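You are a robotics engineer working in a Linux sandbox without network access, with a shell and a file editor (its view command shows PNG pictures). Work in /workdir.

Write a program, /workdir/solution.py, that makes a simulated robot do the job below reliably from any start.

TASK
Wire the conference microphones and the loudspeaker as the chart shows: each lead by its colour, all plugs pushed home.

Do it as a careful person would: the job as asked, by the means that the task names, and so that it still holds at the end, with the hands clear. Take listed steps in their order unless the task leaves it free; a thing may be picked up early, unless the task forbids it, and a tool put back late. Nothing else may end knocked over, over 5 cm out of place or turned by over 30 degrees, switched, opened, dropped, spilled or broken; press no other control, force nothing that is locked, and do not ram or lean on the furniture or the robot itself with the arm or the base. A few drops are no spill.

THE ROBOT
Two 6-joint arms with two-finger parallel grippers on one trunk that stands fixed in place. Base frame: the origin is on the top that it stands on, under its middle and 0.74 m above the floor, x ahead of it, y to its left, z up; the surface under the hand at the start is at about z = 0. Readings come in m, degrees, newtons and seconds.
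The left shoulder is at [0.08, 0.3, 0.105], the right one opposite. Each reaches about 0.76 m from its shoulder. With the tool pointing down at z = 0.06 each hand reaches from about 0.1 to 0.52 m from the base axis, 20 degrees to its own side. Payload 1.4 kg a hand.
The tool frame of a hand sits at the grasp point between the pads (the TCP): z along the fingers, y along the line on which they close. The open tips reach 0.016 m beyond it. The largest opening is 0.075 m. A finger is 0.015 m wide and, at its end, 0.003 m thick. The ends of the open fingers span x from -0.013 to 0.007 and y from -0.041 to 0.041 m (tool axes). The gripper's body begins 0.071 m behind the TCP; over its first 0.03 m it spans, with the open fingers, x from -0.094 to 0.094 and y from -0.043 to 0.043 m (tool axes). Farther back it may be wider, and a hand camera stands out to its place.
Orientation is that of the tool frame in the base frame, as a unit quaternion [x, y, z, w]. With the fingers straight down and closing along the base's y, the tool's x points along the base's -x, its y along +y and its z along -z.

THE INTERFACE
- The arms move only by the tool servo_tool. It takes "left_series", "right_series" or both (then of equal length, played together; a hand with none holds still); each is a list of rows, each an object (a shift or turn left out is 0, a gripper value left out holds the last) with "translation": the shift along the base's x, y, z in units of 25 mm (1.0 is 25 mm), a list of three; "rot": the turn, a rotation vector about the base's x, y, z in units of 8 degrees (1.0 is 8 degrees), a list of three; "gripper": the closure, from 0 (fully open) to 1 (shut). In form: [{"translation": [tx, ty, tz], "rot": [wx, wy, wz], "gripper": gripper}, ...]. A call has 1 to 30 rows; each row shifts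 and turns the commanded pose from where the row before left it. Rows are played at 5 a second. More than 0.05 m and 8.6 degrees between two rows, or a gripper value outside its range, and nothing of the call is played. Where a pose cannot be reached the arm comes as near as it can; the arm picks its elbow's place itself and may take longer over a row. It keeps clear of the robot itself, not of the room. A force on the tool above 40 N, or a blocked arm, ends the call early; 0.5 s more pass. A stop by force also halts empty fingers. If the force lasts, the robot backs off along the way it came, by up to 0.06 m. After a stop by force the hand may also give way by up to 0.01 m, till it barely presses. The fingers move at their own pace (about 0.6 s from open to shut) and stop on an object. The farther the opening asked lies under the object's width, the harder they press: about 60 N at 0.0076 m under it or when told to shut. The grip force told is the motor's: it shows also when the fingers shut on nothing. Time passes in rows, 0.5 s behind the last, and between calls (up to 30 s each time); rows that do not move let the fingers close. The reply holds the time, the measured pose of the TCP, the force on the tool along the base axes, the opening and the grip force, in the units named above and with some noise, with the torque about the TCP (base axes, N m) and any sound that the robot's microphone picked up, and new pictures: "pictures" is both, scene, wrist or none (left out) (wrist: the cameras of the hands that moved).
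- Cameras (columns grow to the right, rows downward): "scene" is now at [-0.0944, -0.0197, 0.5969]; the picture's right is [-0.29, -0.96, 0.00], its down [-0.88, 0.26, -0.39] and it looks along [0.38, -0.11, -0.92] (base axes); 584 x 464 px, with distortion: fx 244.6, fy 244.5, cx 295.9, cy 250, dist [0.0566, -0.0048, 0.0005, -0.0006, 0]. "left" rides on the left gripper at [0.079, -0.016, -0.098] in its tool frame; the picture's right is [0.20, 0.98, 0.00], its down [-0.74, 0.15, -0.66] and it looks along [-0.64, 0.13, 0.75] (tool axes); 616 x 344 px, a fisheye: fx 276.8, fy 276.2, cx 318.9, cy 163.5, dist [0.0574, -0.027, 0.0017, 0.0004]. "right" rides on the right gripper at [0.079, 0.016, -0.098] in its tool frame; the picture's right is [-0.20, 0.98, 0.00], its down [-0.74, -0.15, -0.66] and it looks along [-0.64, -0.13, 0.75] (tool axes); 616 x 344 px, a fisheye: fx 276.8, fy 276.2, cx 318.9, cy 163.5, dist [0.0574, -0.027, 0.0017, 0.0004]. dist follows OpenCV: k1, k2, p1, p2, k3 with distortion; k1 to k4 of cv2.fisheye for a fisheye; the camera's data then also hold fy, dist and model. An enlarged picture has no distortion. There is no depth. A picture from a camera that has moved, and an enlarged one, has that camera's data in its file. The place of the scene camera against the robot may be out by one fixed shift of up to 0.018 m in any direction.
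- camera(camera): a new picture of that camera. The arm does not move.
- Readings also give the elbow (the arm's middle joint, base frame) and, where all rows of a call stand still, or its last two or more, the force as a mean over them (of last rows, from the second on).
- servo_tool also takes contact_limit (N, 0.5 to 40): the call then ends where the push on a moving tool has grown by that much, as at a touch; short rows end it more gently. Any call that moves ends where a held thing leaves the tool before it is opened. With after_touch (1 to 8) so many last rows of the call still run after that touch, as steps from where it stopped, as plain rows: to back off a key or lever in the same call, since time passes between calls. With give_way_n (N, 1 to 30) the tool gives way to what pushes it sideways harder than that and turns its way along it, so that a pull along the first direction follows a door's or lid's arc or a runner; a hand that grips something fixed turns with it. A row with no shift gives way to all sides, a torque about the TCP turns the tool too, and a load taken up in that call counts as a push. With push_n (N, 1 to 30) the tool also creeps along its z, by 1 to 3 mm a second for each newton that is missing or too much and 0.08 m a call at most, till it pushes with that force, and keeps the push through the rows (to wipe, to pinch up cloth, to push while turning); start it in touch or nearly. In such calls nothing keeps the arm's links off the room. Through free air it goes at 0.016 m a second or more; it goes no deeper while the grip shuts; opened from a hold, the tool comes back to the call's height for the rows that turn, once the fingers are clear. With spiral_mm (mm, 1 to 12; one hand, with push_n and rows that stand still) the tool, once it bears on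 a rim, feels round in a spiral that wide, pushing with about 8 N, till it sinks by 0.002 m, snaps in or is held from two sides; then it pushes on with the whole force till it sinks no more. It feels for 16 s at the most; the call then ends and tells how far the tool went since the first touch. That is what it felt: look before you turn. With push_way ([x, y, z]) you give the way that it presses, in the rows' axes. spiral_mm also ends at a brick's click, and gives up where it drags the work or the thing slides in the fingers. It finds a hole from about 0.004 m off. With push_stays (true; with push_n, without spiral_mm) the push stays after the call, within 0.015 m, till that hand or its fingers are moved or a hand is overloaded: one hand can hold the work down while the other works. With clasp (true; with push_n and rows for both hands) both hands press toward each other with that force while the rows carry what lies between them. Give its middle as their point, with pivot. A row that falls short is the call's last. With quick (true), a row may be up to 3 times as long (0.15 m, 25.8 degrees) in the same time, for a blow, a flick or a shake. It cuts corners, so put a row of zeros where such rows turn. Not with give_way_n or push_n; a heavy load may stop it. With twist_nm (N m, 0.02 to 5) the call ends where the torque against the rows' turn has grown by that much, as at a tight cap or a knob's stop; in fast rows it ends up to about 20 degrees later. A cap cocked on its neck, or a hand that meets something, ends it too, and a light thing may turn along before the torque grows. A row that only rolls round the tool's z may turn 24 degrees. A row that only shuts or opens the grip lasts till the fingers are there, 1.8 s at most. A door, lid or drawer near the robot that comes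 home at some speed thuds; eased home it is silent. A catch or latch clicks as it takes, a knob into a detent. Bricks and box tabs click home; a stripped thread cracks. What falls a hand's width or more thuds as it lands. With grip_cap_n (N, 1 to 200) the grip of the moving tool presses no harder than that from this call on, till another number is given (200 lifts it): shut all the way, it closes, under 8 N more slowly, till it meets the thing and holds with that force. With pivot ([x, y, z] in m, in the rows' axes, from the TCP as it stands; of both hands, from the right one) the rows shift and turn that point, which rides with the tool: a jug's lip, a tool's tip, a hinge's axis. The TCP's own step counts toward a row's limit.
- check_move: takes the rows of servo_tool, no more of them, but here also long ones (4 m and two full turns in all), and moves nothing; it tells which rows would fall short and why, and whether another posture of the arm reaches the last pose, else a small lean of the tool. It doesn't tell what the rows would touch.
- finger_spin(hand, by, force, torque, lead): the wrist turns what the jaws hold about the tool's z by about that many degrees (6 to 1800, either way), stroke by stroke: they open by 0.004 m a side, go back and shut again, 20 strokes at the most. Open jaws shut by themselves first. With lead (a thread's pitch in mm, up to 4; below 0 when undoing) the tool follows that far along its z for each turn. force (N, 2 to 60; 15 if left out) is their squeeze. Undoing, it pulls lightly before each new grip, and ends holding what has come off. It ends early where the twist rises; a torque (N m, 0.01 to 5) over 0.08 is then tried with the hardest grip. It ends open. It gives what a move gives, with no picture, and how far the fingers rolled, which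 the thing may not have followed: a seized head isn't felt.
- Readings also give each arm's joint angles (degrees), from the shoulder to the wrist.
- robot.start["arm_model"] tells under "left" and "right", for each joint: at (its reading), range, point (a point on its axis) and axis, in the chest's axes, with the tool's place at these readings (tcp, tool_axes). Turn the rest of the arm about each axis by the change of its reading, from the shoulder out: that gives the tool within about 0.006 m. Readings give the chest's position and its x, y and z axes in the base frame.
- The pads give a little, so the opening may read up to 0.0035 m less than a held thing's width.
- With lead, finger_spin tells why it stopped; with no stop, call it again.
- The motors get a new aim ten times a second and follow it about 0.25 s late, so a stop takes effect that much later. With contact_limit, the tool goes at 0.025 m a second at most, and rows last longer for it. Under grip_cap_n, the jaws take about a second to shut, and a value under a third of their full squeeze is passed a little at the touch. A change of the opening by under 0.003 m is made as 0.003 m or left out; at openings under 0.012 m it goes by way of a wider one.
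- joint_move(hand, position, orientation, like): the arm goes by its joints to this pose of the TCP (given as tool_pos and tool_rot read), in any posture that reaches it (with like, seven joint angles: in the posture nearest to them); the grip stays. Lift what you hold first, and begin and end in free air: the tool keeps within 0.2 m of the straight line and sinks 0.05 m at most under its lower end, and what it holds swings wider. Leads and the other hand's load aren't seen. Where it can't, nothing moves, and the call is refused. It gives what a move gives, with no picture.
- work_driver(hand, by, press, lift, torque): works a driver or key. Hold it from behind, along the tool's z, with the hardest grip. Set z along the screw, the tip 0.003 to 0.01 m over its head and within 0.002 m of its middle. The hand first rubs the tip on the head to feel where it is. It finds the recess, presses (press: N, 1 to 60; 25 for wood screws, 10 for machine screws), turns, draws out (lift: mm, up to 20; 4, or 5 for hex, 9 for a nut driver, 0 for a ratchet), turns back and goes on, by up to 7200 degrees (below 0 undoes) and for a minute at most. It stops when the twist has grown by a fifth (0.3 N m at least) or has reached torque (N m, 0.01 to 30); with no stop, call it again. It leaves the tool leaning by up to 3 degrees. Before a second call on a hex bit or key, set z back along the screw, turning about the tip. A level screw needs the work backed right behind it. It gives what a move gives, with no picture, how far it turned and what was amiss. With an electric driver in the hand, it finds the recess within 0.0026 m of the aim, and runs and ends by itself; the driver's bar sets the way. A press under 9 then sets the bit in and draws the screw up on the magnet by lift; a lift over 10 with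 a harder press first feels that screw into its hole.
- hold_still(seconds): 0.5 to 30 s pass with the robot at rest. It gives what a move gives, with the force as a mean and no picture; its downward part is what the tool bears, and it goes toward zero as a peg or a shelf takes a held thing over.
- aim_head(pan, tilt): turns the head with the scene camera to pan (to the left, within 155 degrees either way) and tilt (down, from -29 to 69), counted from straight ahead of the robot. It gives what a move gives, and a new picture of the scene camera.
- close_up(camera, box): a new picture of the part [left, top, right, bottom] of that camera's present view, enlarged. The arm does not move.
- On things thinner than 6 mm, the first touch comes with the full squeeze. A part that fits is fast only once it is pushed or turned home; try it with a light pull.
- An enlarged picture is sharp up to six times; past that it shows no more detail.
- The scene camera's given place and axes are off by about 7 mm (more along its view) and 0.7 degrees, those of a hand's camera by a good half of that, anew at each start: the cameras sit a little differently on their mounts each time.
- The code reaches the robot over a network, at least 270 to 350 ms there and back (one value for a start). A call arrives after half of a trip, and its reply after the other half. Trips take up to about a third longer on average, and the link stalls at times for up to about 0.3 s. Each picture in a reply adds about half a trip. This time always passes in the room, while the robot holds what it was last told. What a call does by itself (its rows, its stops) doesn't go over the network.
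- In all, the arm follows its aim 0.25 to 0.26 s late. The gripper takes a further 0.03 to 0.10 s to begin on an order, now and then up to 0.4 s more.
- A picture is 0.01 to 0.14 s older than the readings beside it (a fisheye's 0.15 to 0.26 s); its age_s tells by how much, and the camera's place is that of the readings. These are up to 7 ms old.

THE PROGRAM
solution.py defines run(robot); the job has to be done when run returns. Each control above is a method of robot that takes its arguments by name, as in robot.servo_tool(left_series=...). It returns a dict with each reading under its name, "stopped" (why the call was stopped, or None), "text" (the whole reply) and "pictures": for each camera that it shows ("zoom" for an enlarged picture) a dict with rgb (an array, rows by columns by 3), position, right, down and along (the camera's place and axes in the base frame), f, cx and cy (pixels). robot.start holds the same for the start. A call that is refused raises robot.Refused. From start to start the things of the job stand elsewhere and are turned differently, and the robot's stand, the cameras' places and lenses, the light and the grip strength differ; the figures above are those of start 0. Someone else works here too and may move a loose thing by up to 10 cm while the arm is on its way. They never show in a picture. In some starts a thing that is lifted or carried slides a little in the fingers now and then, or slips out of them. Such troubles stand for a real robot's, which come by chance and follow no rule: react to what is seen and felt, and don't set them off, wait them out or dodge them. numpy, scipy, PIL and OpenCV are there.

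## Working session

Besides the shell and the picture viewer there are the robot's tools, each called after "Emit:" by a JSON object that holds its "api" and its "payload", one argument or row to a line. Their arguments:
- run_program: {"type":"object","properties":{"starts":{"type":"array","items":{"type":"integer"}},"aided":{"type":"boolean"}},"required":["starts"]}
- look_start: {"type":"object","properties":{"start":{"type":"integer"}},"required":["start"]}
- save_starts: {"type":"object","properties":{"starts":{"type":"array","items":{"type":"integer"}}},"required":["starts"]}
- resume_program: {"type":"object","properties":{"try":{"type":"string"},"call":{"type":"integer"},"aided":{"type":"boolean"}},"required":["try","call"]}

Start 0 reads:
t: 0.0
left_tool_pos: [0.3994, 0.2933, 0.1181]
left_tool_rot: [-0.004, 1.0, -0.009, 0.002]
left_force: [0.0, -0.1, -0.4]
left_wrist_torque: [-0.02, 0.02, 0.02]
left_opening: 0.075
left_finger_force: 0.0
left_joint angles: [0.5, 24.9, 0.0, 75.7, 79.2, 89.0, 1.0]
left_elbow: [0.1911, 0.299, 0.3449]
right_tool_pos: [0.3085, -0.2933, 0.1249]
right_tool_rot: [0.004, 1.0, 0.008, 0.001]
right_force: [-0.2, -0.3, -1.2]
right_wrist_torque: [0.02, 0.0, -0.04]
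right_opening: 0.075
right_finger_force: 0.0
right_joint angles: [0.7, 4.3, 0.0, 100.2, 75.4, 89.1, 1.2]
right_elbow: [0.0999, -0.3001, 0.3679]
chest position: [-0.0001, -0.0, 0.105]
chest axes: [[1.0, 0.0, 0.0], [0.0, 1.0, 0.0], [0.0, 0.0, 1.0]]
head pan, tilt: [-16.6, 66.9]
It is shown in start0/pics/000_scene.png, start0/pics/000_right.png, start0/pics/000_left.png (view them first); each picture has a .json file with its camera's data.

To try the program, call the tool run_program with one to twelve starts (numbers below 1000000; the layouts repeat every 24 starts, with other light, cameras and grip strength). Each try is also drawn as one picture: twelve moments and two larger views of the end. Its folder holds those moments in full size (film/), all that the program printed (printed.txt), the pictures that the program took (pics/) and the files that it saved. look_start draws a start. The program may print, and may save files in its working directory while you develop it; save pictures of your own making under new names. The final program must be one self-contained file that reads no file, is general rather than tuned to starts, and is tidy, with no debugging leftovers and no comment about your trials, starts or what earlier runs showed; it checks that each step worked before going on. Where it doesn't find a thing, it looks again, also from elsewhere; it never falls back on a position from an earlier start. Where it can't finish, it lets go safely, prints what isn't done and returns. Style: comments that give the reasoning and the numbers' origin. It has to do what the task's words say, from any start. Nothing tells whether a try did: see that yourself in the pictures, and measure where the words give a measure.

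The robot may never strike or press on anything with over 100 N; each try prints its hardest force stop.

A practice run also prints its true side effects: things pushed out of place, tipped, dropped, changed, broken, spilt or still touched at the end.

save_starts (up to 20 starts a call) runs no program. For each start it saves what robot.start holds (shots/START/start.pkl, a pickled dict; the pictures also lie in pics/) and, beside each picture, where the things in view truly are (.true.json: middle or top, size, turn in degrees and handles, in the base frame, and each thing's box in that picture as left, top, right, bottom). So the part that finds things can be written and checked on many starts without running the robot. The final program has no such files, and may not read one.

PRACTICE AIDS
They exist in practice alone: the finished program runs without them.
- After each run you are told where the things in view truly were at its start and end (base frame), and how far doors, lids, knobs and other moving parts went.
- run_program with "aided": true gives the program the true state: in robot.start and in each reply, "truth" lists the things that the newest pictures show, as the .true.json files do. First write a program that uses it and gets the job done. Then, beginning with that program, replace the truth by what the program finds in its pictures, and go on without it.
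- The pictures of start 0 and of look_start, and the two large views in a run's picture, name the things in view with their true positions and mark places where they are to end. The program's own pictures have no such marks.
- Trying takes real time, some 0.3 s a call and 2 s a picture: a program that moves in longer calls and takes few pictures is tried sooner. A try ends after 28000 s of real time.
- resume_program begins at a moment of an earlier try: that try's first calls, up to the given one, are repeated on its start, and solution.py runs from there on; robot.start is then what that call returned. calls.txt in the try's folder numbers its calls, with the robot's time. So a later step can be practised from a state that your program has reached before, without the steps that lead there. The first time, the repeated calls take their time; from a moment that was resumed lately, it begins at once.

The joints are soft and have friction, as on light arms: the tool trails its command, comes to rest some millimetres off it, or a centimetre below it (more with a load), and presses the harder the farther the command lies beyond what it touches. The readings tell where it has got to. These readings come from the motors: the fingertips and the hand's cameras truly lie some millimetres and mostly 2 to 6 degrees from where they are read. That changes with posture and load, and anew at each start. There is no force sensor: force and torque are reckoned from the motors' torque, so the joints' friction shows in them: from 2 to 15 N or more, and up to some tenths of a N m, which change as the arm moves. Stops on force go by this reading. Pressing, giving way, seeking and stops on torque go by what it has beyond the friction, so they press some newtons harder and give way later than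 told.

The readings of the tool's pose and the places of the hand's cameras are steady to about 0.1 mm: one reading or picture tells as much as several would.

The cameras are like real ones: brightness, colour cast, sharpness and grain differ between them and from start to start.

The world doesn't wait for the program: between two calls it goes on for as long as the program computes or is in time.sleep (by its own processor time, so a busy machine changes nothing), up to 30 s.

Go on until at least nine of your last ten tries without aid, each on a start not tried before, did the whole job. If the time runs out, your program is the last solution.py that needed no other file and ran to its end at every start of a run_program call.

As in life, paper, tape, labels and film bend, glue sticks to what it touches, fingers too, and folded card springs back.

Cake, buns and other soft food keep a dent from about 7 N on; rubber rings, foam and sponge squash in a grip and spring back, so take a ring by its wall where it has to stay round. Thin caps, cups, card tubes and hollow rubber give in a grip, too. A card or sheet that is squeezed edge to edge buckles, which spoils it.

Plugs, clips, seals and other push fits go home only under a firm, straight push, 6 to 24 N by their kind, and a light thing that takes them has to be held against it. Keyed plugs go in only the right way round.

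```bash
cd /workdir; ls -laR . | head -50; cat start0/pics/*.json
```

```text
.:
total 16
drwxr-xr-x  4 agent agent 4096 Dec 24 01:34 .
drwxr-xr-x 22 root  root  4096 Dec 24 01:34 ..
drwxr-xr-x  2 agent agent 4096 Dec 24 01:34 pics
drwxr-xr-x  3 agent agent 4096 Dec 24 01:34 start0

./pics:
total 8
drwxr-xr-x 2 agent agent 4096 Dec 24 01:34 .
drwxr-xr-x 4 agent agent 4096 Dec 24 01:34 ..

./start0:
total 12
drwxr-xr-x 3 agent agent 4096 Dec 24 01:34 .
drwxr-xr-x 4 agent agent 4096 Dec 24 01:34 ..
drwxr-xr-x 2 agent agent 4096 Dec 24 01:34 pics

./start0/pics:
total 976
drwxr-xr-x 2 agent agent   4096 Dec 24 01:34 .
drwxr-xr-x 3 agent agent   4096 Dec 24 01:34 ..
-rw-r--r-- 1 agent agent    271 Jan  1  1970 000_left.json
-rw-r--r-- 1 agent agent 242728 Jan  1  1970 000_left.png
-rw-r--r-- 1 agent agent    275 Jan  1  1970 000_right.json
-rw-r--r-- 1 agent agent 286200 Jan  1  1970 000_right.png
-rw-r--r-- 1 agent agent    280 Jan  1  1970 000_scene.json
-rw-r--r-- 1 agent agent 444183 Jan  1  1970 000_scene.png
{"position": [0.321, 0.2788, 0.2164], "right": [-0.2101, 0.9775, -0.0174], "down": [0.7356, 0.1698, 0.6557], "along": [0.6439, 0.125, -0.7548], "f": 276.8, "cx": 318.9, "cy": 163.5, "fy": 276.2, "dist": [0.0574, -0.027, 0.0017, 0.0004], "model": "fisheye", "age_s": 0.19}{"position": [0.2295, -0.2777, 0.2225], "right": [0.2127, 0.9769, 0.0166], "down": [0.7357, -0.1713, 0.6552], "along": [0.6429, -0.1272, -0.7553], "f": 276.8, "cx": 318.9, "cy": 163.5, "fy": 276.2, "dist": [0.0574, -0.027, 0.0017, 0.0004], "model": "fisheye", "age_s": 0.186}{"position": [-0.0944, -0.0197, 0.5969], "right": [-0.2863, -0.9581, 0.0], "down": [-0.8814, 0.2634, -0.3921], "along": [0.3756, -0.1123, -0.9199], "f": 244.6, "cx": 295.9, "cy": 250.0, "fy": 244.5, "dist": [0.0566, -0.0048, 0.0005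, -0.0006, 0], "model": "radial", "age_s": 0.116}
```

View /workdir/start0/pics/000_scene.png

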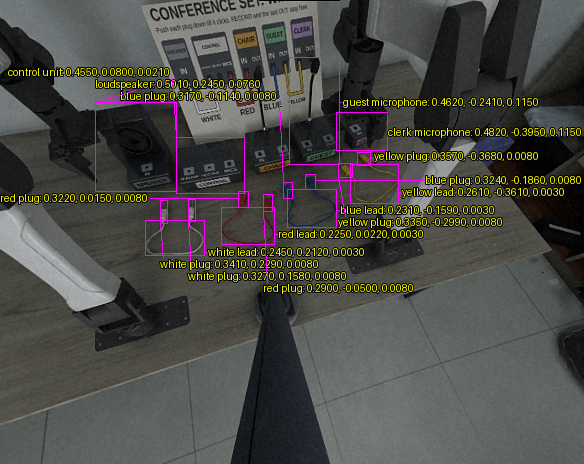

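View /workdir/start0/pics/000_left.png

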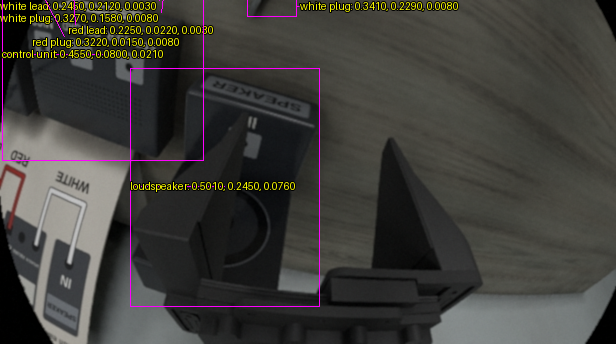

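View /workdir/start0/pics/000_right.png

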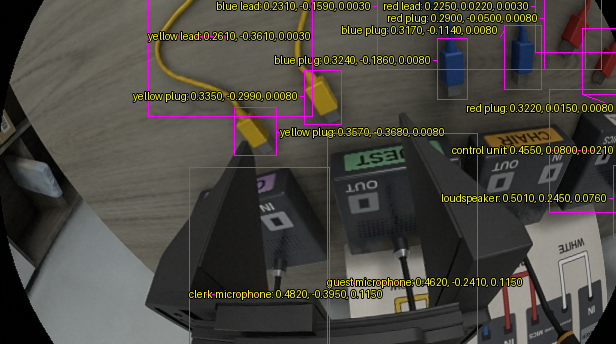

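Emit:
{"api": "save_starts", "payload": {
  "starts": [0,1,2,3,4,5,6,7,8,9,10,11]
}}

```text
shots/0: start.pkl, pics/000_scene.true.json, pics/000_right.true.json, pics/000_left.true.json
shots/1: start.pkl, pics/000_scene.true.json, pics/000_right.true.json, pics/000_left.true.json
shots/2: start.pkl, pics/000_scene.true.json, pics/000_right.true.json, pics/000_left.true.json
shots/3: start.pkl, pics/000_scene.true.json, pics/000_right.true.json, pics/000_left.true.json
shots/4: start.pkl, pics/000_scene.true.json, pics/000_right.true.json, pics/000_left.true.json
shots/5: start.pkl, pics/000_scene.true.json, pics/000_right.true.json, pics/000_left.true.json
shots/6: start.pkl, pics/000_scene.true.json, pics/000_right.true.json, pics/000_left.true.json
shots/7: start.pkl, pics/000_scene.true.json, pics/000_right.true.json, pics/000_left.true.json
shots/8: start.pkl, pics/000_scene.true.json, pics/000_right.true.json, pics/000_left.true.json
shots/9: start.pkl, pics/000_scene.true.json, pics/000_right.true.json, pics/000_left.true.json
shots/10: start.pkl, pics/000_scene.true.json, pics/000_right.true.json, pics/000_left.true.json
shots/11: start.pkl, pics/000_scene.true.json, pics/000_right.true.json, pics/000_left.true.json
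```

Emit:
{"api": "look_start", "payload": {
  "start": 1
}}

```text
t: 0.0
left_tool_pos: [0.3987, 0.2922, 0.1174]
left_tool_rot: [-0.004, 1.0, -0.01, -0.001]
left_force: [0.4, -0.4, -0.7]
left_wrist_torque: [-0.01, 0.0, 0.03]
left_opening: 0.0749
left_finger_force: 0.0
left_joint angles: [0.6, 24.9, 0.0, 75.9, 79.3, 88.8, 1.0]
left_elbow: [0.191, 0.2991, 0.345]
right_tool_pos: [0.3069, -0.2925, 0.1245]
right_tool_rot: [0.004, 1.0, 0.01, -0.004]
right_force: [-0.4, 0.4, -0.8]
right_wrist_torque: [0.02, -0.01, 0.0]
right_opening: 0.0749
right_finger_force: 0.2
right_joint angles: [0.7, 4.4, 0.0, 100.3, 75.7, 88.8, 1.1]
right_elbow: [0.1, -0.2989, 0.3679]
chest position: [0.0001, 0.0001, 0.1051]
chest axes: [[1.0, 0.0, 0.0], [0.0, 1.0, 0.0], [0.0, 0.0, 1.0]]
head pan, tilt: [7.8, 60.1]
pictures: runs/002_start1/pics/000_scene.png, runs/002_start1/pics/000_right.png, runs/002_start1/pics/000_left.png
```

```bash
cd /workdir; ls -R shots/0; cat shots/0/pics/000_scene.true.json; echo; python3 -c "
import pickle
d=pickle.load(open('shots/0/start.pkl','rb'))
for k,v in d.items():
    if k=='pictures':
        for c,p in v.items(): print(c,{a:(b if a!='rgb' else b.shape) for a,b in p.items()})
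    else: print(k,repr(v))
"; nproc; free -g; python3 -V; pip list 2>/dev/null
```

```text
shots/0:
pics
start.pkl

shots/0/pics:
000_left.json
000_left.png
000_left.true.json
000_right.json
000_right.png
000_right.true.json
000_scene.json
000_scene.png
000_scene.true.json
{"time_s": 0.0, "things": [{"name": "white lead", "centre": [0.245, 0.212, 0.003], "corners": [[0.295, 0.165, 0.008], [0.31, 0.235, 0.008], [0.235, 0.277, 0.002], [0.207, 0.16, 0.002]], "top_z": 0.008, "box": [145, 220, 204, 255]}, {"name": "white plug", "centre": [0.341, 0.229, 0.008], "size": [0.015, 0.015, 0.069], "yaw": -102.0, "tilt": 90, "foot_top_z": [0.0, 0.015], "box": [160, 200, 167, 223]}, {"name": "white plug", "centre": [0.327, 0.158, 0.008], "size": [0.015, 0.015, 0.069], "yaw": -102.0, "tilt": 90, "foot_top_z": [0.0, 0.015], "box": [188, 199, 195, 221]}, {"name": "red lead", "centre": [0.225, 0.022, 0.003], "corners": [[0.269, -0.039, 0.008], [0.3, 0.026, 0.008], [0.231, 0.088, 0.002], [0.181, -0.027, 0.002]], "top_z": 0.008, "box": [221, 207, 274, 244]}, {"name": "red plug", "centre": [0.322, 0.015, 0.008], "size": [0.017, 0.015, 0.052], "yaw": -116.0, "tilt": 90, "foot_top_z": [0.0, 0.015], "box": [238, 191, 248, 207]}, {"name": "red plug", "centre": [0.29, -0.05, 0.008], "size": [0.017, 0.015, 0.052], "yaw": -116.0, "tilt": 90, "foot_top_z": [0.0, 0.015], "box": [263, 194, 272, 211]}, {"name": "blue lead", "centre": [0.231, -0.159, 0.003], "corners": [[0.213, -0.222, 0.002], [0.3, -0.188, 0.008], [0.293, -0.117, 0.008], [0.202, -0.1, 0.002]], "top_z": 0.008, "box": [287, 189, 336, 227]}, {"name": "blue plug", "centre": [0.317, -0.114, 0.008], "size": [0.017, 0.015, 0.052], "yaw": -85.0, "tilt": 90, "foot_top_z": [0.0, 0.015], "box": [283, 182, 292, 198]}, {"name": "blue plug", "centre":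 [0.324, -0.186, 0.008], "size": [0.017, 0.015, 0.052], "yaw": -85.0, "tilt": 90, "foot_top_z": [0.0, 0.015], "box": [305, 174, 315, 189]}, {"name": "yellow lead", "centre": [0.261, -0.361, 0.003], "corners": [[0.261, -0.432, 0.002], [0.334, -0.375, 0.008], [0.312, -0.306, 0.008], [0.216, -0.319, 0.002]], "top_z": 0.008, "box": [350, 164, 398, 203]}, {"name": "yellow plug", "centre": [0.335, -0.299, 0.008], "size": [0.017, 0.015, 0.052], "yaw": -72.0, "tilt": 90, "foot_top_z": [0.0, 0.015], "box": [338, 163, 352, 177]}, {"name": "yellow plug", "centre": [0.357, -0.368, 0.008], "size": [0.017, 0.015, 0.052], "yaw": -72.0, "tilt": 90, "foot_top_z": [0.0, 0.015], "box": [357, 152, 370, 165]}, {"name": "loudspeaker", "centre": [0.501, 0.245, 0.076], "size": [0.11, 0.13, 0.152], "yaw": -90.0, "tilt": 0, "foot_top_z": [0.0, 0.152], "box": [95, 102, 176, 191]}, {"name": "guest microphone", "centre": [0.462, -0.241, 0.115], "size": [0.12, 0.13, 0.229], "yaw": -88.0, "tilt": 0, "foot_top_z": [0.0, 0.229], "box": [289, 57, 339, 164]}, {"name": "clerk microphone", "centre": [0.482, -0.395, 0.115], "size": [0.12, 0.13, 0.229], "yaw": -80.0, "tilt": 0, "foot_top_z": [0.0, 0.229], "box": [336, 112, 387, 150]}, {"name": "control unit", "centre": [0.455, 0.08, 0.021], "size": [0.17, 0.13, 0.042], "yaw": -93.0, "tilt": 0, "foot_top_z": [0.0, 0.042], "box": [176, 137, 244, 193]}]}
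stopped None
text 't: 0.0\nleft_tool_pos: [0.3994, 0.2933, 0.1181]\nleft_tool_rot: [-0.004, 1.0, -0.009, 0.002]\nleft_force: [0.0, -0.1, -0.4]\nleft_wrist_torque: [-0.02, 0.02, 0.02]\nleft_opening: 0.075\nleft_finger_force: 0.0\nleft_joint angles: [0.5, 24.9, 0.0, 75.7, 79.2, 89.0, 1.0]\nleft_elbow: [0.1911, 0.299, 0.3449]\nright_tool_pos: [0.3085, -0.2933, 0.1249]\nright_tool_rot: [0.004, 1.0, 0.008, 0.001]\nright_force: [-0.2, -0.3, -1.2]\nright_wrist_torque: [0.02, 0.0, -0.04]\nright_opening: 0.075\nright_finger_force: 0.0\nright_joint angles: [0.7, 4.3, 0.0, 100.2, 75.4, 89.1, 1.2]\nright_elbow: [0.0999, -0.3001, 0.3679]\nchest position: [-0.0001, -0.0, 0.105]\nchest axes: [[1.0, 0.0, 0.0], [0.0, 1.0, 0.0], [0.0, 0.0, 1.0]]\nhead pan, tilt: [-16.6, 66.9]'
t 0.0
left_tool_pos [0.3994, 0.2933, 0.1181]
left_tool_rot [-0.004, 1.0, -0.009, 0.002]
left_force [0.0, -0.1, -0.4]
left_wrist_torque [-0.02, 0.02, 0.02]
left_opening 0.075
left_finger_force 0.0
left_joint angles [0.5, 24.9, 0.0, 75.7, 79.2, 89.0, 1.0]
left_elbow [0.1911, 0.299, 0.3449]
right_tool_pos [0.3085, -0.2933, 0.1249]
right_tool_rot [0.004, 1.0, 0.008, 0.001]
right_force [-0.2, -0.3, -1.2]
right_wrist_torque [0.02, 0.0, -0.04]
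right_opening 0.075
right_finger_force 0.0
right_joint angles [0.7, 4.3, 0.0, 100.2, 75.4, 89.1, 1.2]
right_elbow [0.0999, -0.3001, 0.3679]
chest position [-0.0001, -0.0, 0.105]
chest axes [[1.0, 0.0, 0.0], [0.0, 1.0, 0.0], [0.0, 0.0, 1.0]]
head pan, tilt [-16.6, 66.9]
scene {'position': array([-0.0944, -0.0197,  0.5969]), 'right': array([-0.2863, -0.9581,  0.    ]), 'down': array([-0.8814,  0.2634, -0.3921]), 'along': array([ 0.3756, -0.1123, -0.9199]), 'f': 244.6, 'cx': 295.9, 'cy': 250.0, 'fy': 244.5, 'dist': array([ 0.0566, -0.0048,  0.0005, -0.0006,  0.    ]), 'model': 'radial', 'age_s': 0.116, 'rgb': (464, 584, 3)}
right {'position': array([ 0.2295, -0.2777,  0.2225]), 'right': array([0.2127, 0.9769, 0.0166]), 'down': array([ 0.7357, -0.1713,  0.6552]), 'along': array([ 0.6429, -0.1272, -0.7553]), 'f': 276.8, 'cx': 318.9, 'cy': 163.5, 'fy': 276.2, 'dist': array([ 0.0574, -0.027 ,  0.0017,  0.0004]), 'model': 'fisheye', 'age_s': 0.186, 'rgb': (344, 616, 3)}
left {'position': array([0.321 , 0.2788, 0.2164]), 'right': array([-0.2101,  0.9775, -0.0174]), 'down': array([0.7356, 0.1698, 0.6557]), 'along': array([ 0.6439,  0.125 , -0.7548]), 'f': 276.8, 'cx': 318.9, 'cy': 163.5, 'fy': 276.2, 'dist': array([ 0.0574, -0.027 ,  0.0017,  0.0004]), 'model': 'fisheye', 'age_s': 0.19, 'rgb': (344, 616, 3)}
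arm_model {'left': {'at': [0.53, 24.86, 0.0, 75.74, 79.21, 89.01, 0.99], 'range': [[-148.0, 173.0], [-88.0, 118.0], [0.0, 0.0], [2.0, 175.0], [-88.0, 88.0], [2.0, 178.0], [-118.0, 118.0]], 'point': [[0.06, 0.3, -0.0409], [0.08, 0.2998, 0.0], [0.08, 0.2998, 0.0], [0.191, 0.2988, 0.2396], [0.4428, 0.2964, 0.2535], [0.4826, 0.2961, 0.1796], [0.4432, 0.2959, 0.1442]], 'axis': [[0.0, 0.0, -1.0], [0.0092, 1.0, 0.0], [0.0, 0.0, 0.0], [0.0092, 1.0, 0.0], [0.0092, 1.0, 0.0], [1.0, -0.0092, 0.0033], [-0.0031, 0.0172, 0.9998]], 'slides': [False, False, False, False, False, False, False], 'tcp': [0.3996, 0.2932, 0.0131], 'tool_axes': [[-1.0, -0.008, -0.003], [-0.0079, 0.9998, -0.0173], [0.0031, -0.0172, -0.9998]]}, 'right': {'at': [0.66, 4.27, 0.0, 100.2, 75.4, 89.07, 1.2], 'range': [[-148.0, 173.0], [-88.0, 118.0], [0.0, 0.0], [2.0, 175.0], [-88.0, 88.0], [2.0, 178.0], [-118.0, 118.0]], 'point': [[0.06, -0.3, -0.0409], [0.08, -0.2997, 0.0], [0.08, -0.2997, 0.0], [0.0997, -0.2995, 0.2633], [0.3519, -0.2966, 0.2602], [0.3915, -0.2962, 0.1863], [0.3521, -0.2961, 0.1509]], 'axis': [[0.0, 0.0, 1.0], [-0.0115, 0.9999, 0.0], [0.0, 0.0, 0.0], [-0.0115, 0.9999, 0.0], [-0.0115, 0.9999, 0.0], [-0.9999, -0.0115, -0.0024], [0.0022, 0.0163, -0.9999]], 'slides': [False, False, False, False, False, False, False], 'tcp': [0.3084, -0.2935, 0.0198], 'tool_axes': [[-1.0, 0.0093, -0.002], [0.0093, 0.9998, 0.0163], [0.0022, 0.0163, -0.9999]]}}
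2
               total        used        free      shared  buff/cache   available
Mem:               3           0           3           0           0           3
Swap:              0           0           0
Python 3.13.15
```

Emit:
{"api": "save_starts", "payload": {
  "starts": [12,13,14,15,16,17,18,19,20,21,22,23]
}}

```text
shots/12: start.pkl, pics/000_scene.true.json, pics/000_right.true.json, pics/000_left.true.json
shots/13: start.pkl, pics/000_scene.true.json, pics/000_right.true.json, pics/000_left.true.json
shots/14: start.pkl, pics/000_scene.true.json, pics/000_right.true.json, pics/000_left.true.json
shots/15: start.pkl, pics/000_scene.true.json, pics/000_right.true.json, pics/000_left.true.json
shots/16: start.pkl, pics/000_scene.true.json, pics/000_right.true.json, pics/000_left.true.json
shots/17: start.pkl, pics/000_scene.true.json, pics/000_right.true.json, pics/000_left.true.json
shots/18: start.pkl, pics/000_scene.true.json, pics/000_right.true.json, pics/000_left.true.json
shots/19: start.pkl, pics/000_scene.true.json, pics/000_right.true.json, pics/000_left.true.json
shots/20: start.pkl, pics/000_scene.true.json, pics/000_right.true.json, pics/000_left.true.json
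shots/21: start.pkl, pics/000_scene.true.json, pics/000_right.true.json, pics/000_left.true.json
shots/22: start.pkl, pics/000_scene.true.json, pics/000_right.true.json, pics/000_left.true.json
shots/23: start.pkl, pics/000_scene.true.json, pics/000_right.true.json, pics/000_left.true.json
```

View /workdir/runs/002_start1/pics/000_scene.png

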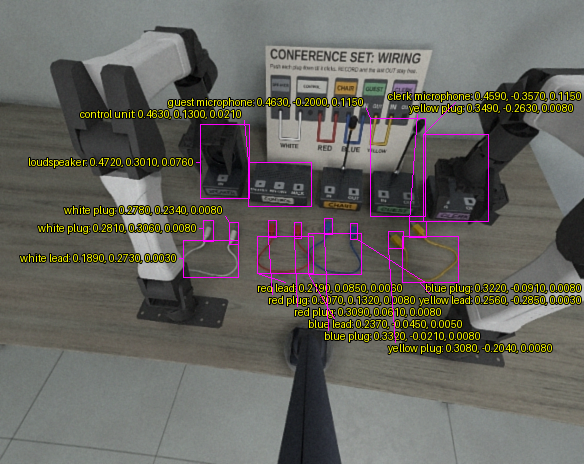

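```bash
cd /workdir; mkdir -p v; python3 -c "
from PIL import Image
for k in range(4):
    W=Image.new('RGB',(584*3,464*2))
    for i in range(6):
        W.paste(Image.open(f'shots/{k*6+i}/pics/000_scene.png'),(584*(i%3),464*(i//3)))
    W.save(f'v/sheet{k}.png')
import json
for s in range(24):
    seen={}
    for c in ['scene','left','right']:
        for t in json.load(open(f'shots/{s}/pics/000_{c}.true.json'))['things']:
            seen[(t['name'],tuple(t['centre']))]=t
    print('---',s)
    for k,t in sorted(seen.items(),key=lambda x:(('plug' in x[0][0]) or ('lead' in x[0][0]),-x[0][1][1])):
        if 'lead' in k[0]: continue
        print('  ',t['name'],t['centre'],t.get('size'),t.get('yaw'))
" > v/truth.txt; head -60 v/truth.txt; python3 -c "import cv2,scipy,numpy;print(cv2.__version__,scipy.__version__,numpy.__version__)"; python3 -c "import mujoco"; python3 -c "import torch"; python3 -c "import matplotlib"; python3 -c "import sklearn"; which gcc g++
```

```text
--- 0
   loudspeaker [0.501, 0.245, 0.076] [0.11, 0.13, 0.152] -90.0
   control unit [0.455, 0.08, 0.021] [0.17, 0.13, 0.042] -93.0
   guest microphone [0.462, -0.241, 0.115] [0.12, 0.13, 0.229] -88.0
   clerk microphone [0.482, -0.395, 0.115] [0.12, 0.13, 0.229] -80.0
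   white plug [0.341, 0.229, 0.008] [0.015, 0.015, 0.069] -102.0
   white plug [0.327, 0.158, 0.008] [0.015, 0.015, 0.069] -102.0
   red plug [0.322, 0.015, 0.008] [0.017, 0.015, 0.052] -116.0
   red plug [0.29, -0.05, 0.008] [0.017, 0.015, 0.052] -116.0
   blue plug [0.317, -0.114, 0.008] [0.017, 0.015, 0.052] -85.0
   blue plug [0.324, -0.186, 0.008] [0.017, 0.015, 0.052] -85.0
   yellow plug [0.335, -0.299, 0.008] [0.017, 0.015, 0.052] -72.0
   yellow plug [0.357, -0.368, 0.008] [0.017, 0.015, 0.052] -72.0
--- 1
   loudspeaker [0.472, 0.301, 0.076] [0.11, 0.13, 0.152] -88.0
   control unit [0.463, 0.13, 0.021] [0.17, 0.13, 0.042] -90.0
   guest microphone [0.463, -0.2, 0.115] [0.12, 0.13, 0.229] -90.0
   clerk microphone [0.459, -0.357, 0.115] [0.12, 0.13, 0.229] -89.0
   white plug [0.281, 0.306, 0.008] [0.015, 0.015, 0.069] -92.0
   white plug [0.278, 0.234, 0.008] [0.015, 0.015, 0.069] -92.0
   red plug [0.307, 0.132, 0.008] [0.017, 0.015, 0.052] -84.0
   red plug [0.309, 0.061, 0.008] [0.017, 0.015, 0.052] -82.0
   blue plug [0.332, -0.021, 0.008] [0.017, 0.015, 0.052] -95.0
   blue plug [0.322, -0.091, 0.008] [0.017, 0.015, 0.052] -97.0
   yellow plug [0.308, -0.204, 0.008] [0.017, 0.015, 0.052] -55.0
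   yellow plug [0.349, -0.263, 0.008] [0.017, 0.015, 0.052] -55.0
--- 2
   loudspeaker [0.459, 0.308, 0.076] [0.11, 0.13, 0.152] -86.0
   control unit [0.46, 0.141, 0.021] [0.17, 0.13, 0.042] -87.0
   guest microphone [0.458, -0.197, 0.115] [0.12, 0.13, 0.229] -84.0
   clerk microphone [0.485, -0.35, 0.115] [0.12, 0.13, 0.229] -92.0
   white plug [0.26, 0.239, 0.008] [0.015, 0.015, 0.069] -62.0
   white plug [0.295, 0.177, 0.007] [0.015, 0.015, 0.069] -62.0
   red plug [0.303, 0.108, 0.008] [0.017, 0.015, 0.052] -103.0
   red plug [0.287, 0.038, 0.008] [0.017, 0.015, 0.052] -103.0
   blue plug [0.29, -0.036, 0.008] [0.017, 0.015, 0.052] -68.0
   blue plug [0.317, -0.103, 0.008] [0.017, 0.015, 0.052] -68.0
   yellow plug [0.343, -0.308, 0.008] [0.017, 0.015, 0.052] -120.0
   yellow plug [0.307, -0.37, 0.008] [0.017, 0.015, 0.052] -120.0
--- 3
   loudspeaker [0.518, 0.249, 0.076] [0.11, 0.13, 0.152] -79.0
   control unit [0.463, 0.08, 0.021] [0.17, 0.13, 0.042] -90.0
   guest microphone [0.463, -0.25, 0.115] [0.12, 0.13, 0.229] -90.0
   clerk microphone [0.46, -0.389, 0.115] [0.12, 0.13, 0.229] -88.0
   white plug [0.275, 0.218, 0.008] [0.015, 0.015, 0.069] -87.0
   white plug [0.278, 0.146, 0.008] [0.015, 0.015, 0.069] -87.0
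   red plug [0.309, 0.082, 0.008] [0.017, 0.015, 0.052] -71.0
   red plug [0.332, 0.014, 0.008] [0.017, 0.015, 0.052] -71.0
   blue plug [0.308, -0.095, 0.008] [0.017, 0.015, 0.052] -90.0
   blue plug [0.308, -0.167, 0.008] [0.017, 0.015, 0.052] -90.0
   yellow plug [0.327, -0.286, 0.008] [0.017, 0.015, 0.052] -99.0
   yellow plug [0.317, -0.358, 0.008] [0.017, 0.015, 0.052] -98.0
--- 4
   loudspeaker [0.46, 0.307, 0.076] [0.11, 0.13, 0.152] -87.0
   control unit [0.463, 0.13, 0.021] [0.17, 0.13, 0.042] -90.0
   guest microphone [0.46, -0.194, 0.115] [0.12, 0.13, 0.229] -85.0
   clerk microphone [0.483, -0.347, 0.115] [0.12, 0.13, 0.229] -102.0
   white plug [0.295, 0.221, 0.008] [0.015, 0.015, 0.069] -77.0
   white plug [0.315, 0.152, 0.008] [0.015, 0.015, 0.069] -80.0
   red plug [0.328, 0.053, 0.008] [0.017, 0.015, 0.052] -91.0
4.12.0 1.16.1 2.3.5Traceback (most recent call last):
  File "<string>", line 1, in <module>
    import torch
ModuleNotFoundError: No module named 'torch'
Traceback (most recent call last):
  File "<string>", line 1, in <module>
    import matplotlib
ModuleNotFoundError: No module named 'matplotlib'
Traceback (most recent call last):
  File "<string>", line 1, in <module>
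    import sklearn
ModuleNotFoundError: No module named 'sklearn'
which: no gcc in (/usr/local/sbin:/usr/local/bin:/usr/sbin:/usr/bin:/sbin:/bin)
which: no g++ in (/usr/local/sbin:/usr/local/bin:/usr/sbin:/usr/bin:/sbin:/bin)
```

View /workdir/v/sheet0.png

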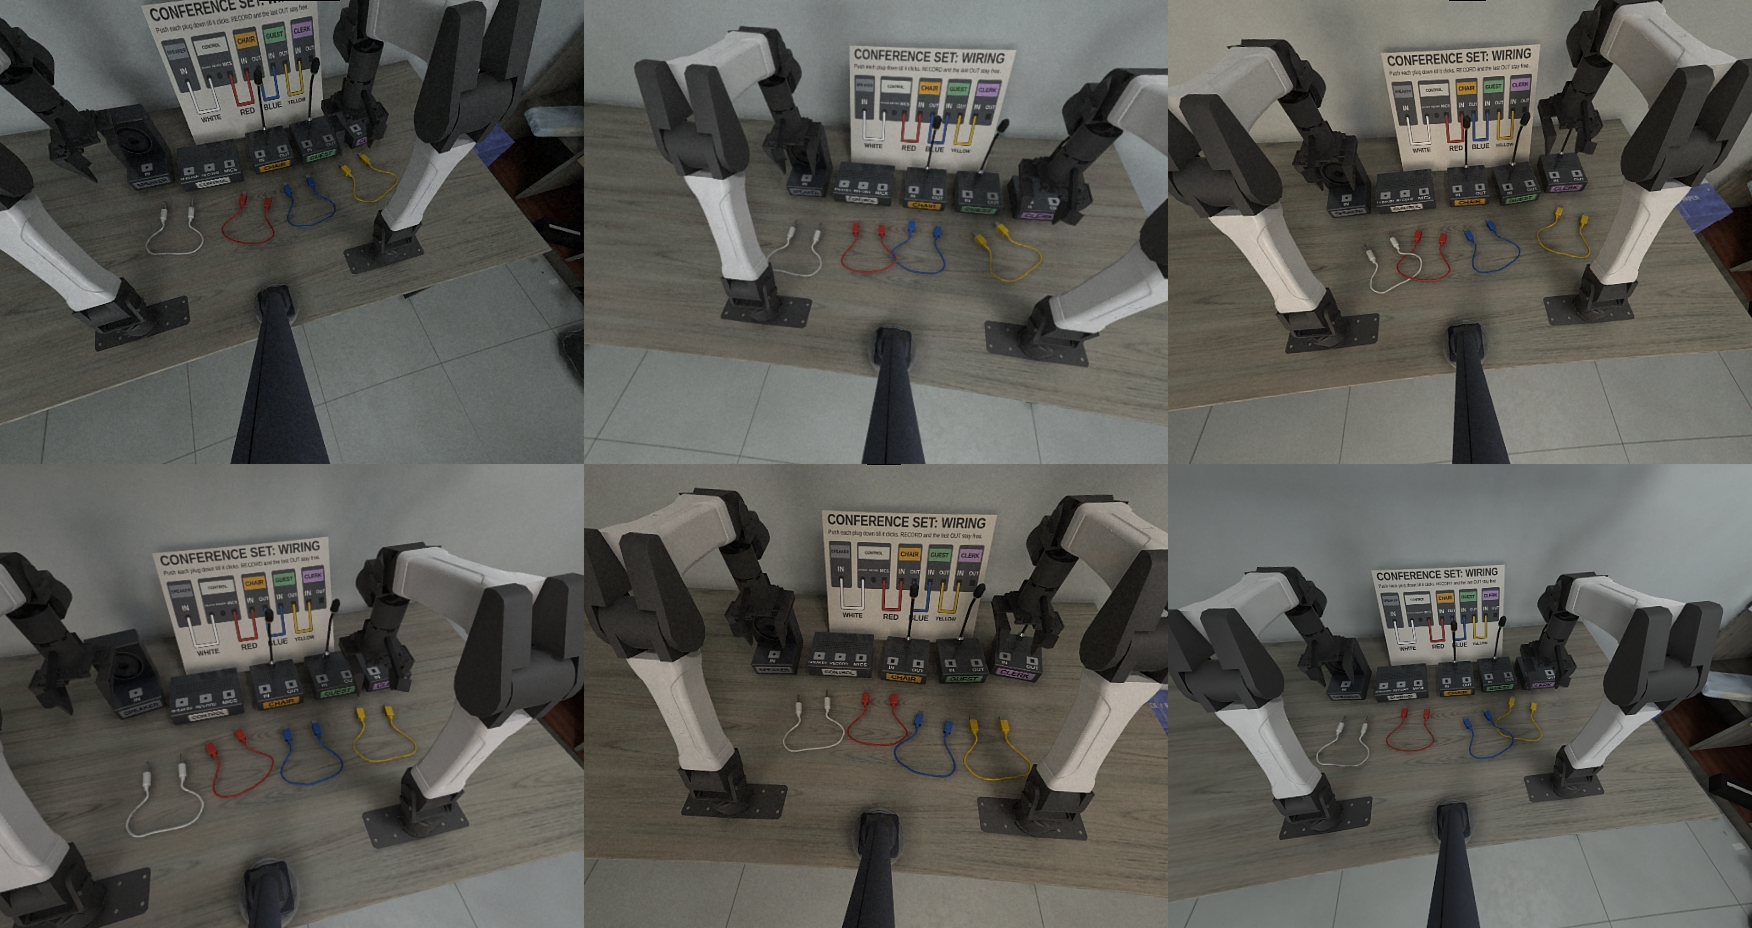

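View /workdir/v/sheet1.png

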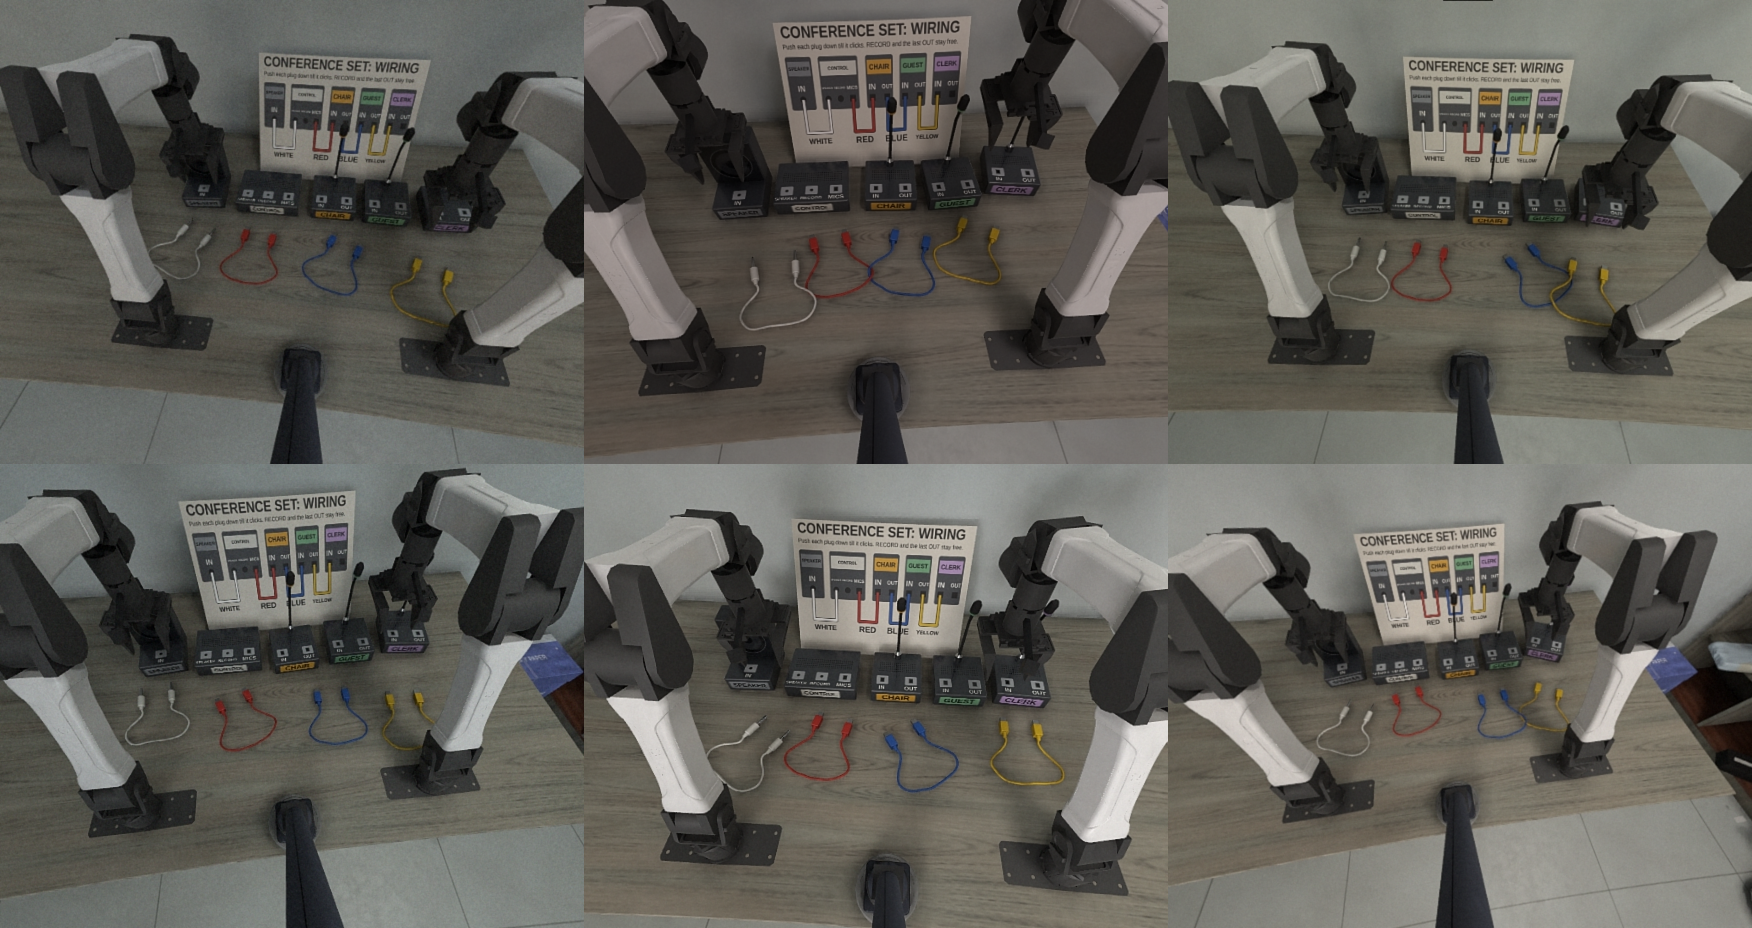

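View /workdir/v/sheet2.png

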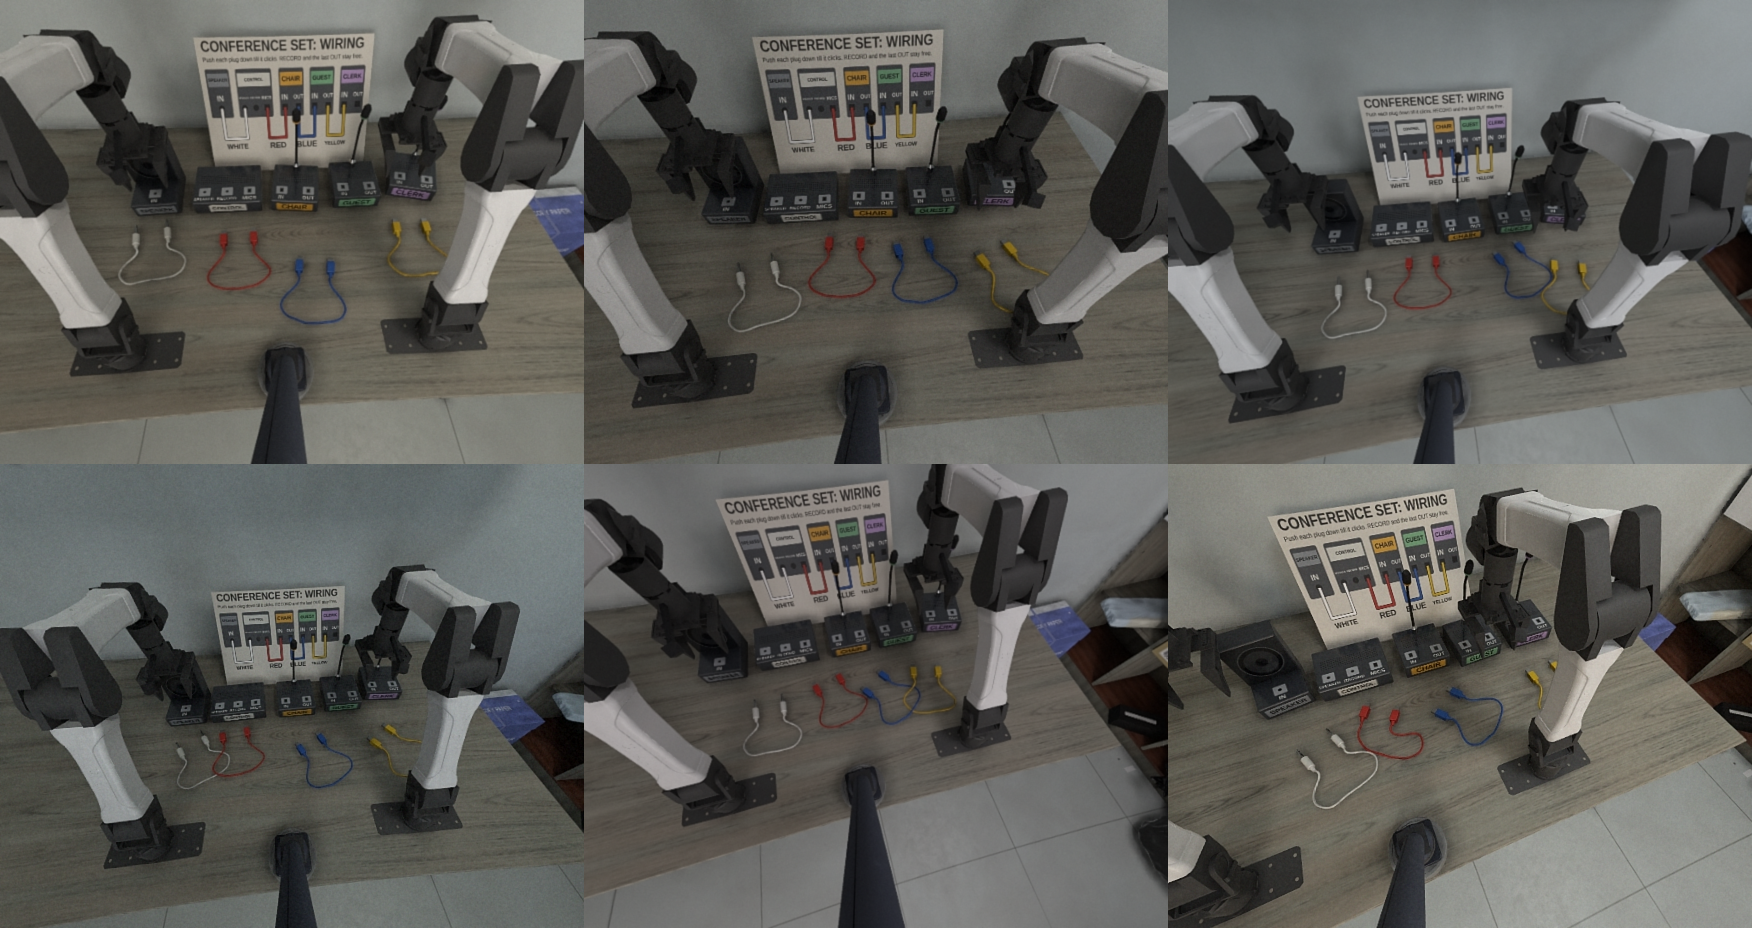

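View /workdir/v/sheet3.png

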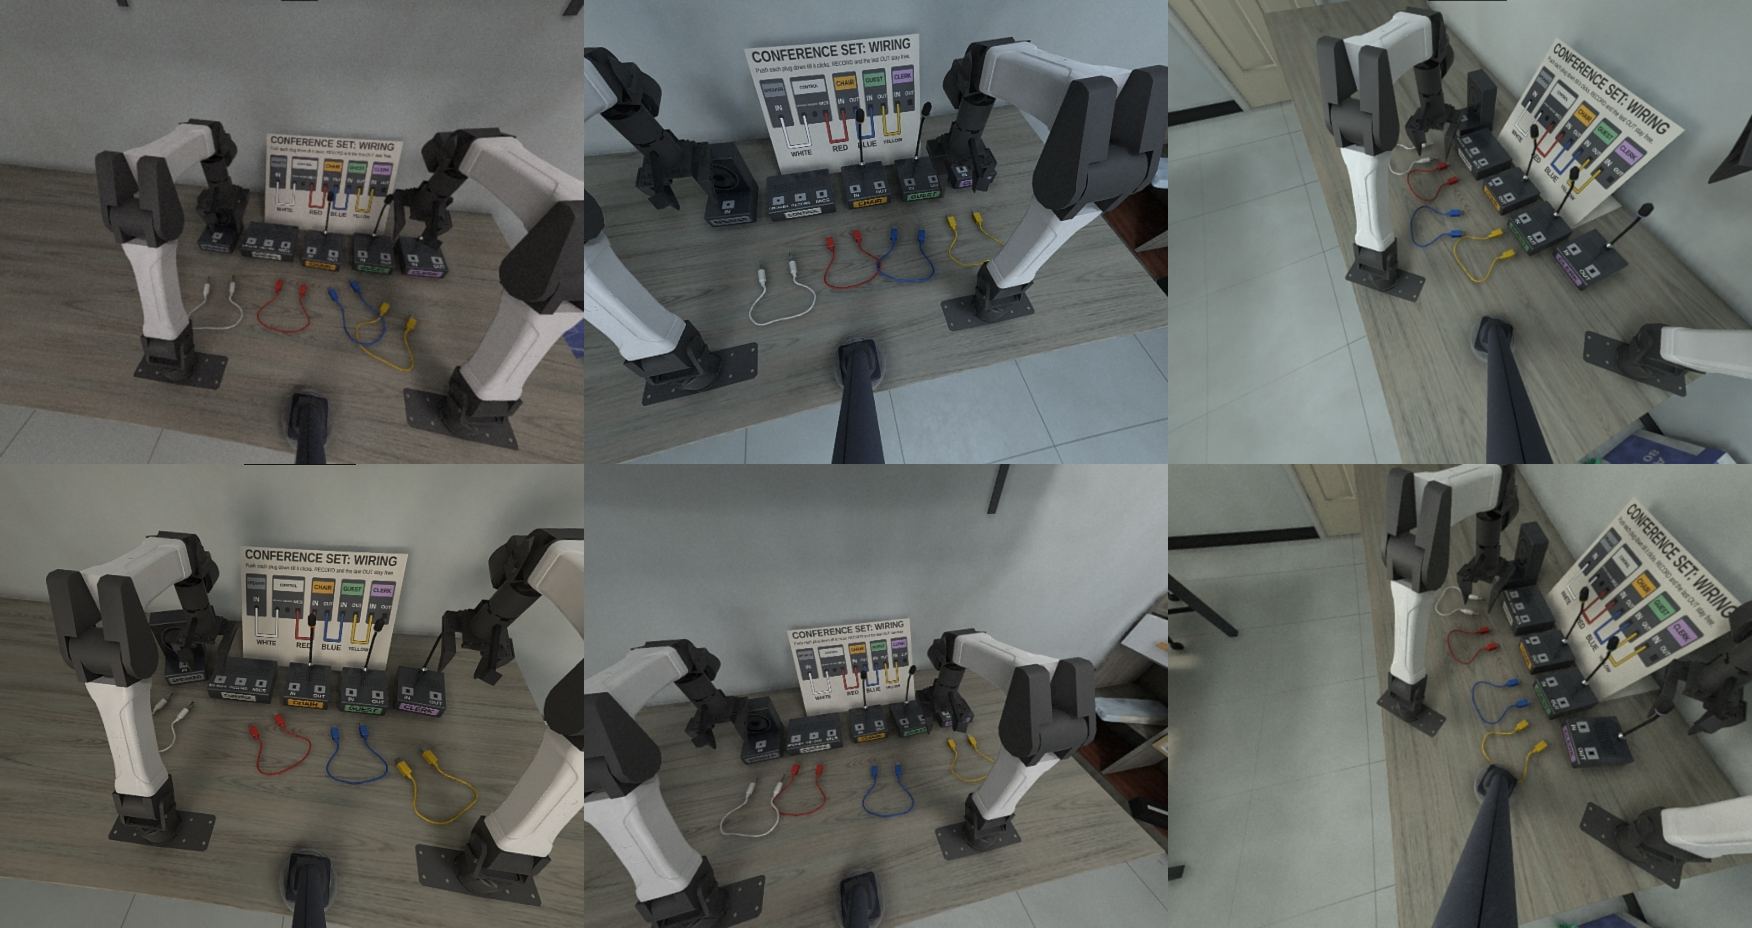

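```bash
cd /workdir; python3 -c "
import json,collections,numpy as np
D=collections.defaultdict(list)
for s in range(24):
    seen={}
    for c in ['scene','left','right']:
        for t in json.load(open(f'shots/{s}/pics/000_{c}.true.json'))['things']:
            seen[(t['name'],tuple(t['centre']))]=t
    cnt=collections.Counter()
    for k,t in sorted(seen.items(),key=lambda x:-x[0][1][1]):
        if 'lead' in k[0]: continue
        cnt[k[0]]+=1
        D[k[0]+str(cnt[k[0]])].append(t['centre']+[t['yaw']]+t['size']+[t['tilt']])
for k,v in D.items():
    v=np.array(v);print(k,len(v),v.min(0),v.max(0))
"
```

```text
loudspeaker1 23 [ 4.54e-01  1.96e-01  7.60e-02 -1.37e+02  1.10e-01  1.30e-01  1.52e-01
  0.00e+00] [  0.702   0.41    0.076 -71.      0.11    0.13    0.152   0.   ]
white plug1 24 [ 2.48e-01  1.72e-01  8.00e-03 -1.65e+02  1.50e-02  1.50e-02  6.90e-02
  9.00e+01] [ 5.46e-01  4.29e-01  8.00e-03 -6.10e+01  1.50e-02  1.50e-02  6.90e-02
  9.00e+01]
white plug2 24 [ 2.59e-01  1.07e-01  7.00e-03 -1.65e+02  1.50e-02  1.50e-02  6.90e-02
  8.90e+01] [ 4.87e-01  3.60e-01  8.00e-03 -6.10e+01  1.50e-02  1.50e-02  6.90e-02
  9.00e+01]
control unit1 23 [ 4.55e-01  7.50e-02  2.10e-02 -1.35e+02  1.70e-01  1.30e-01  4.20e-02
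  0.00e+00] [ 5.61e-01  2.30e-01  2.10e-02 -8.70e+01  1.70e-01  1.30e-01  4.20e-02
  0.00e+00]
red plug1 24 [ 2.92e-01  1.50e-02  8.00e-03 -1.32e+02  1.70e-02  1.50e-02  5.20e-02
  8.90e+01] [ 4.77e-01  2.98e-01  8.00e-03 -5.20e+01  1.70e-02  1.50e-02  5.20e-02
  9.00e+01]
red plug2 24 [ 2.87e-01 -5.00e-02  8.00e-03 -1.32e+02  1.70e-02  1.50e-02  5.20e-02
  9.00e+01] [ 4.29e-01  2.45e-01  8.00e-03 -5.20e+01  1.70e-02  1.50e-02  5.20e-02
  9.00e+01]
blue plug1 24 [ 2.29e-01 -1.79e-01  8.00e-03 -1.58e+02  1.70e-02  1.50e-02  5.20e-02
  9.00e+01] [ 3.32e-01  1.96e-01  8.00e-03 -5.00e+01  1.70e-02  1.50e-02  5.20e-02
  9.00e+01]
blue plug2 24 [ 2.20e-01 -2.45e-01  8.00e-03 -1.58e+02  1.70e-02  1.50e-02  5.20e-02
  8.90e+01] [ 3.41e-01  1.69e-01  8.00e-03 -5.00e+01  1.70e-02  1.50e-02  5.20e-02
  9.00e+01]
guest microphone1 23 [ 3.25e-01 -2.91e-01  1.15e-01 -1.31e+02  1.20e-01  1.30e-01  2.29e-01
  0.00e+00] [ 4.63e-01 -4.10e-02  1.15e-01 -8.40e+01  1.20e-01  1.30e-01  2.29e-01
  0.00e+00]
yellow plug1 24 [ 1.83e-01 -3.92e-01  8.00e-03 -1.39e+02  1.70e-02  1.50e-02  5.20e-02
  8.80e+01] [ 3.44e-01  6.00e-02  8.00e-03 -5.40e+01  1.70e-02  1.50e-02  5.20e-02
  9.00e+01]
yellow plug2 24 [ 1.54e-01 -4.64e-01  8.00e-03 -1.39e+02  1.70e-02  1.50e-02  5.20e-02
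  9.00e+01] [ 3.57e-01  1.30e-02  8.00e-03 -5.40e+01  1.70e-02  1.50e-02  5.20e-02
  9.00e+01]
clerk microphone1 24 [ 2.32e-01 -4.49e-01  1.15e-01 -1.44e+02  1.20e-01  1.30e-01  2.29e-01
  0.00e+00] [  0.497  -0.159   0.115 -80.      0.12    0.13    0.229   0.   ]
chair microphone1 3 [ 4.33e-01 -1.50e-01  1.15e-01 -1.35e+02  1.20e-01  1.30e-01  2.29e-01
  0.00e+00] [ 4.63e-01  6.20e-02  1.15e-01 -9.00e+01  1.20e-01  1.30e-01  2.29e-01
  0.00e+00]
```

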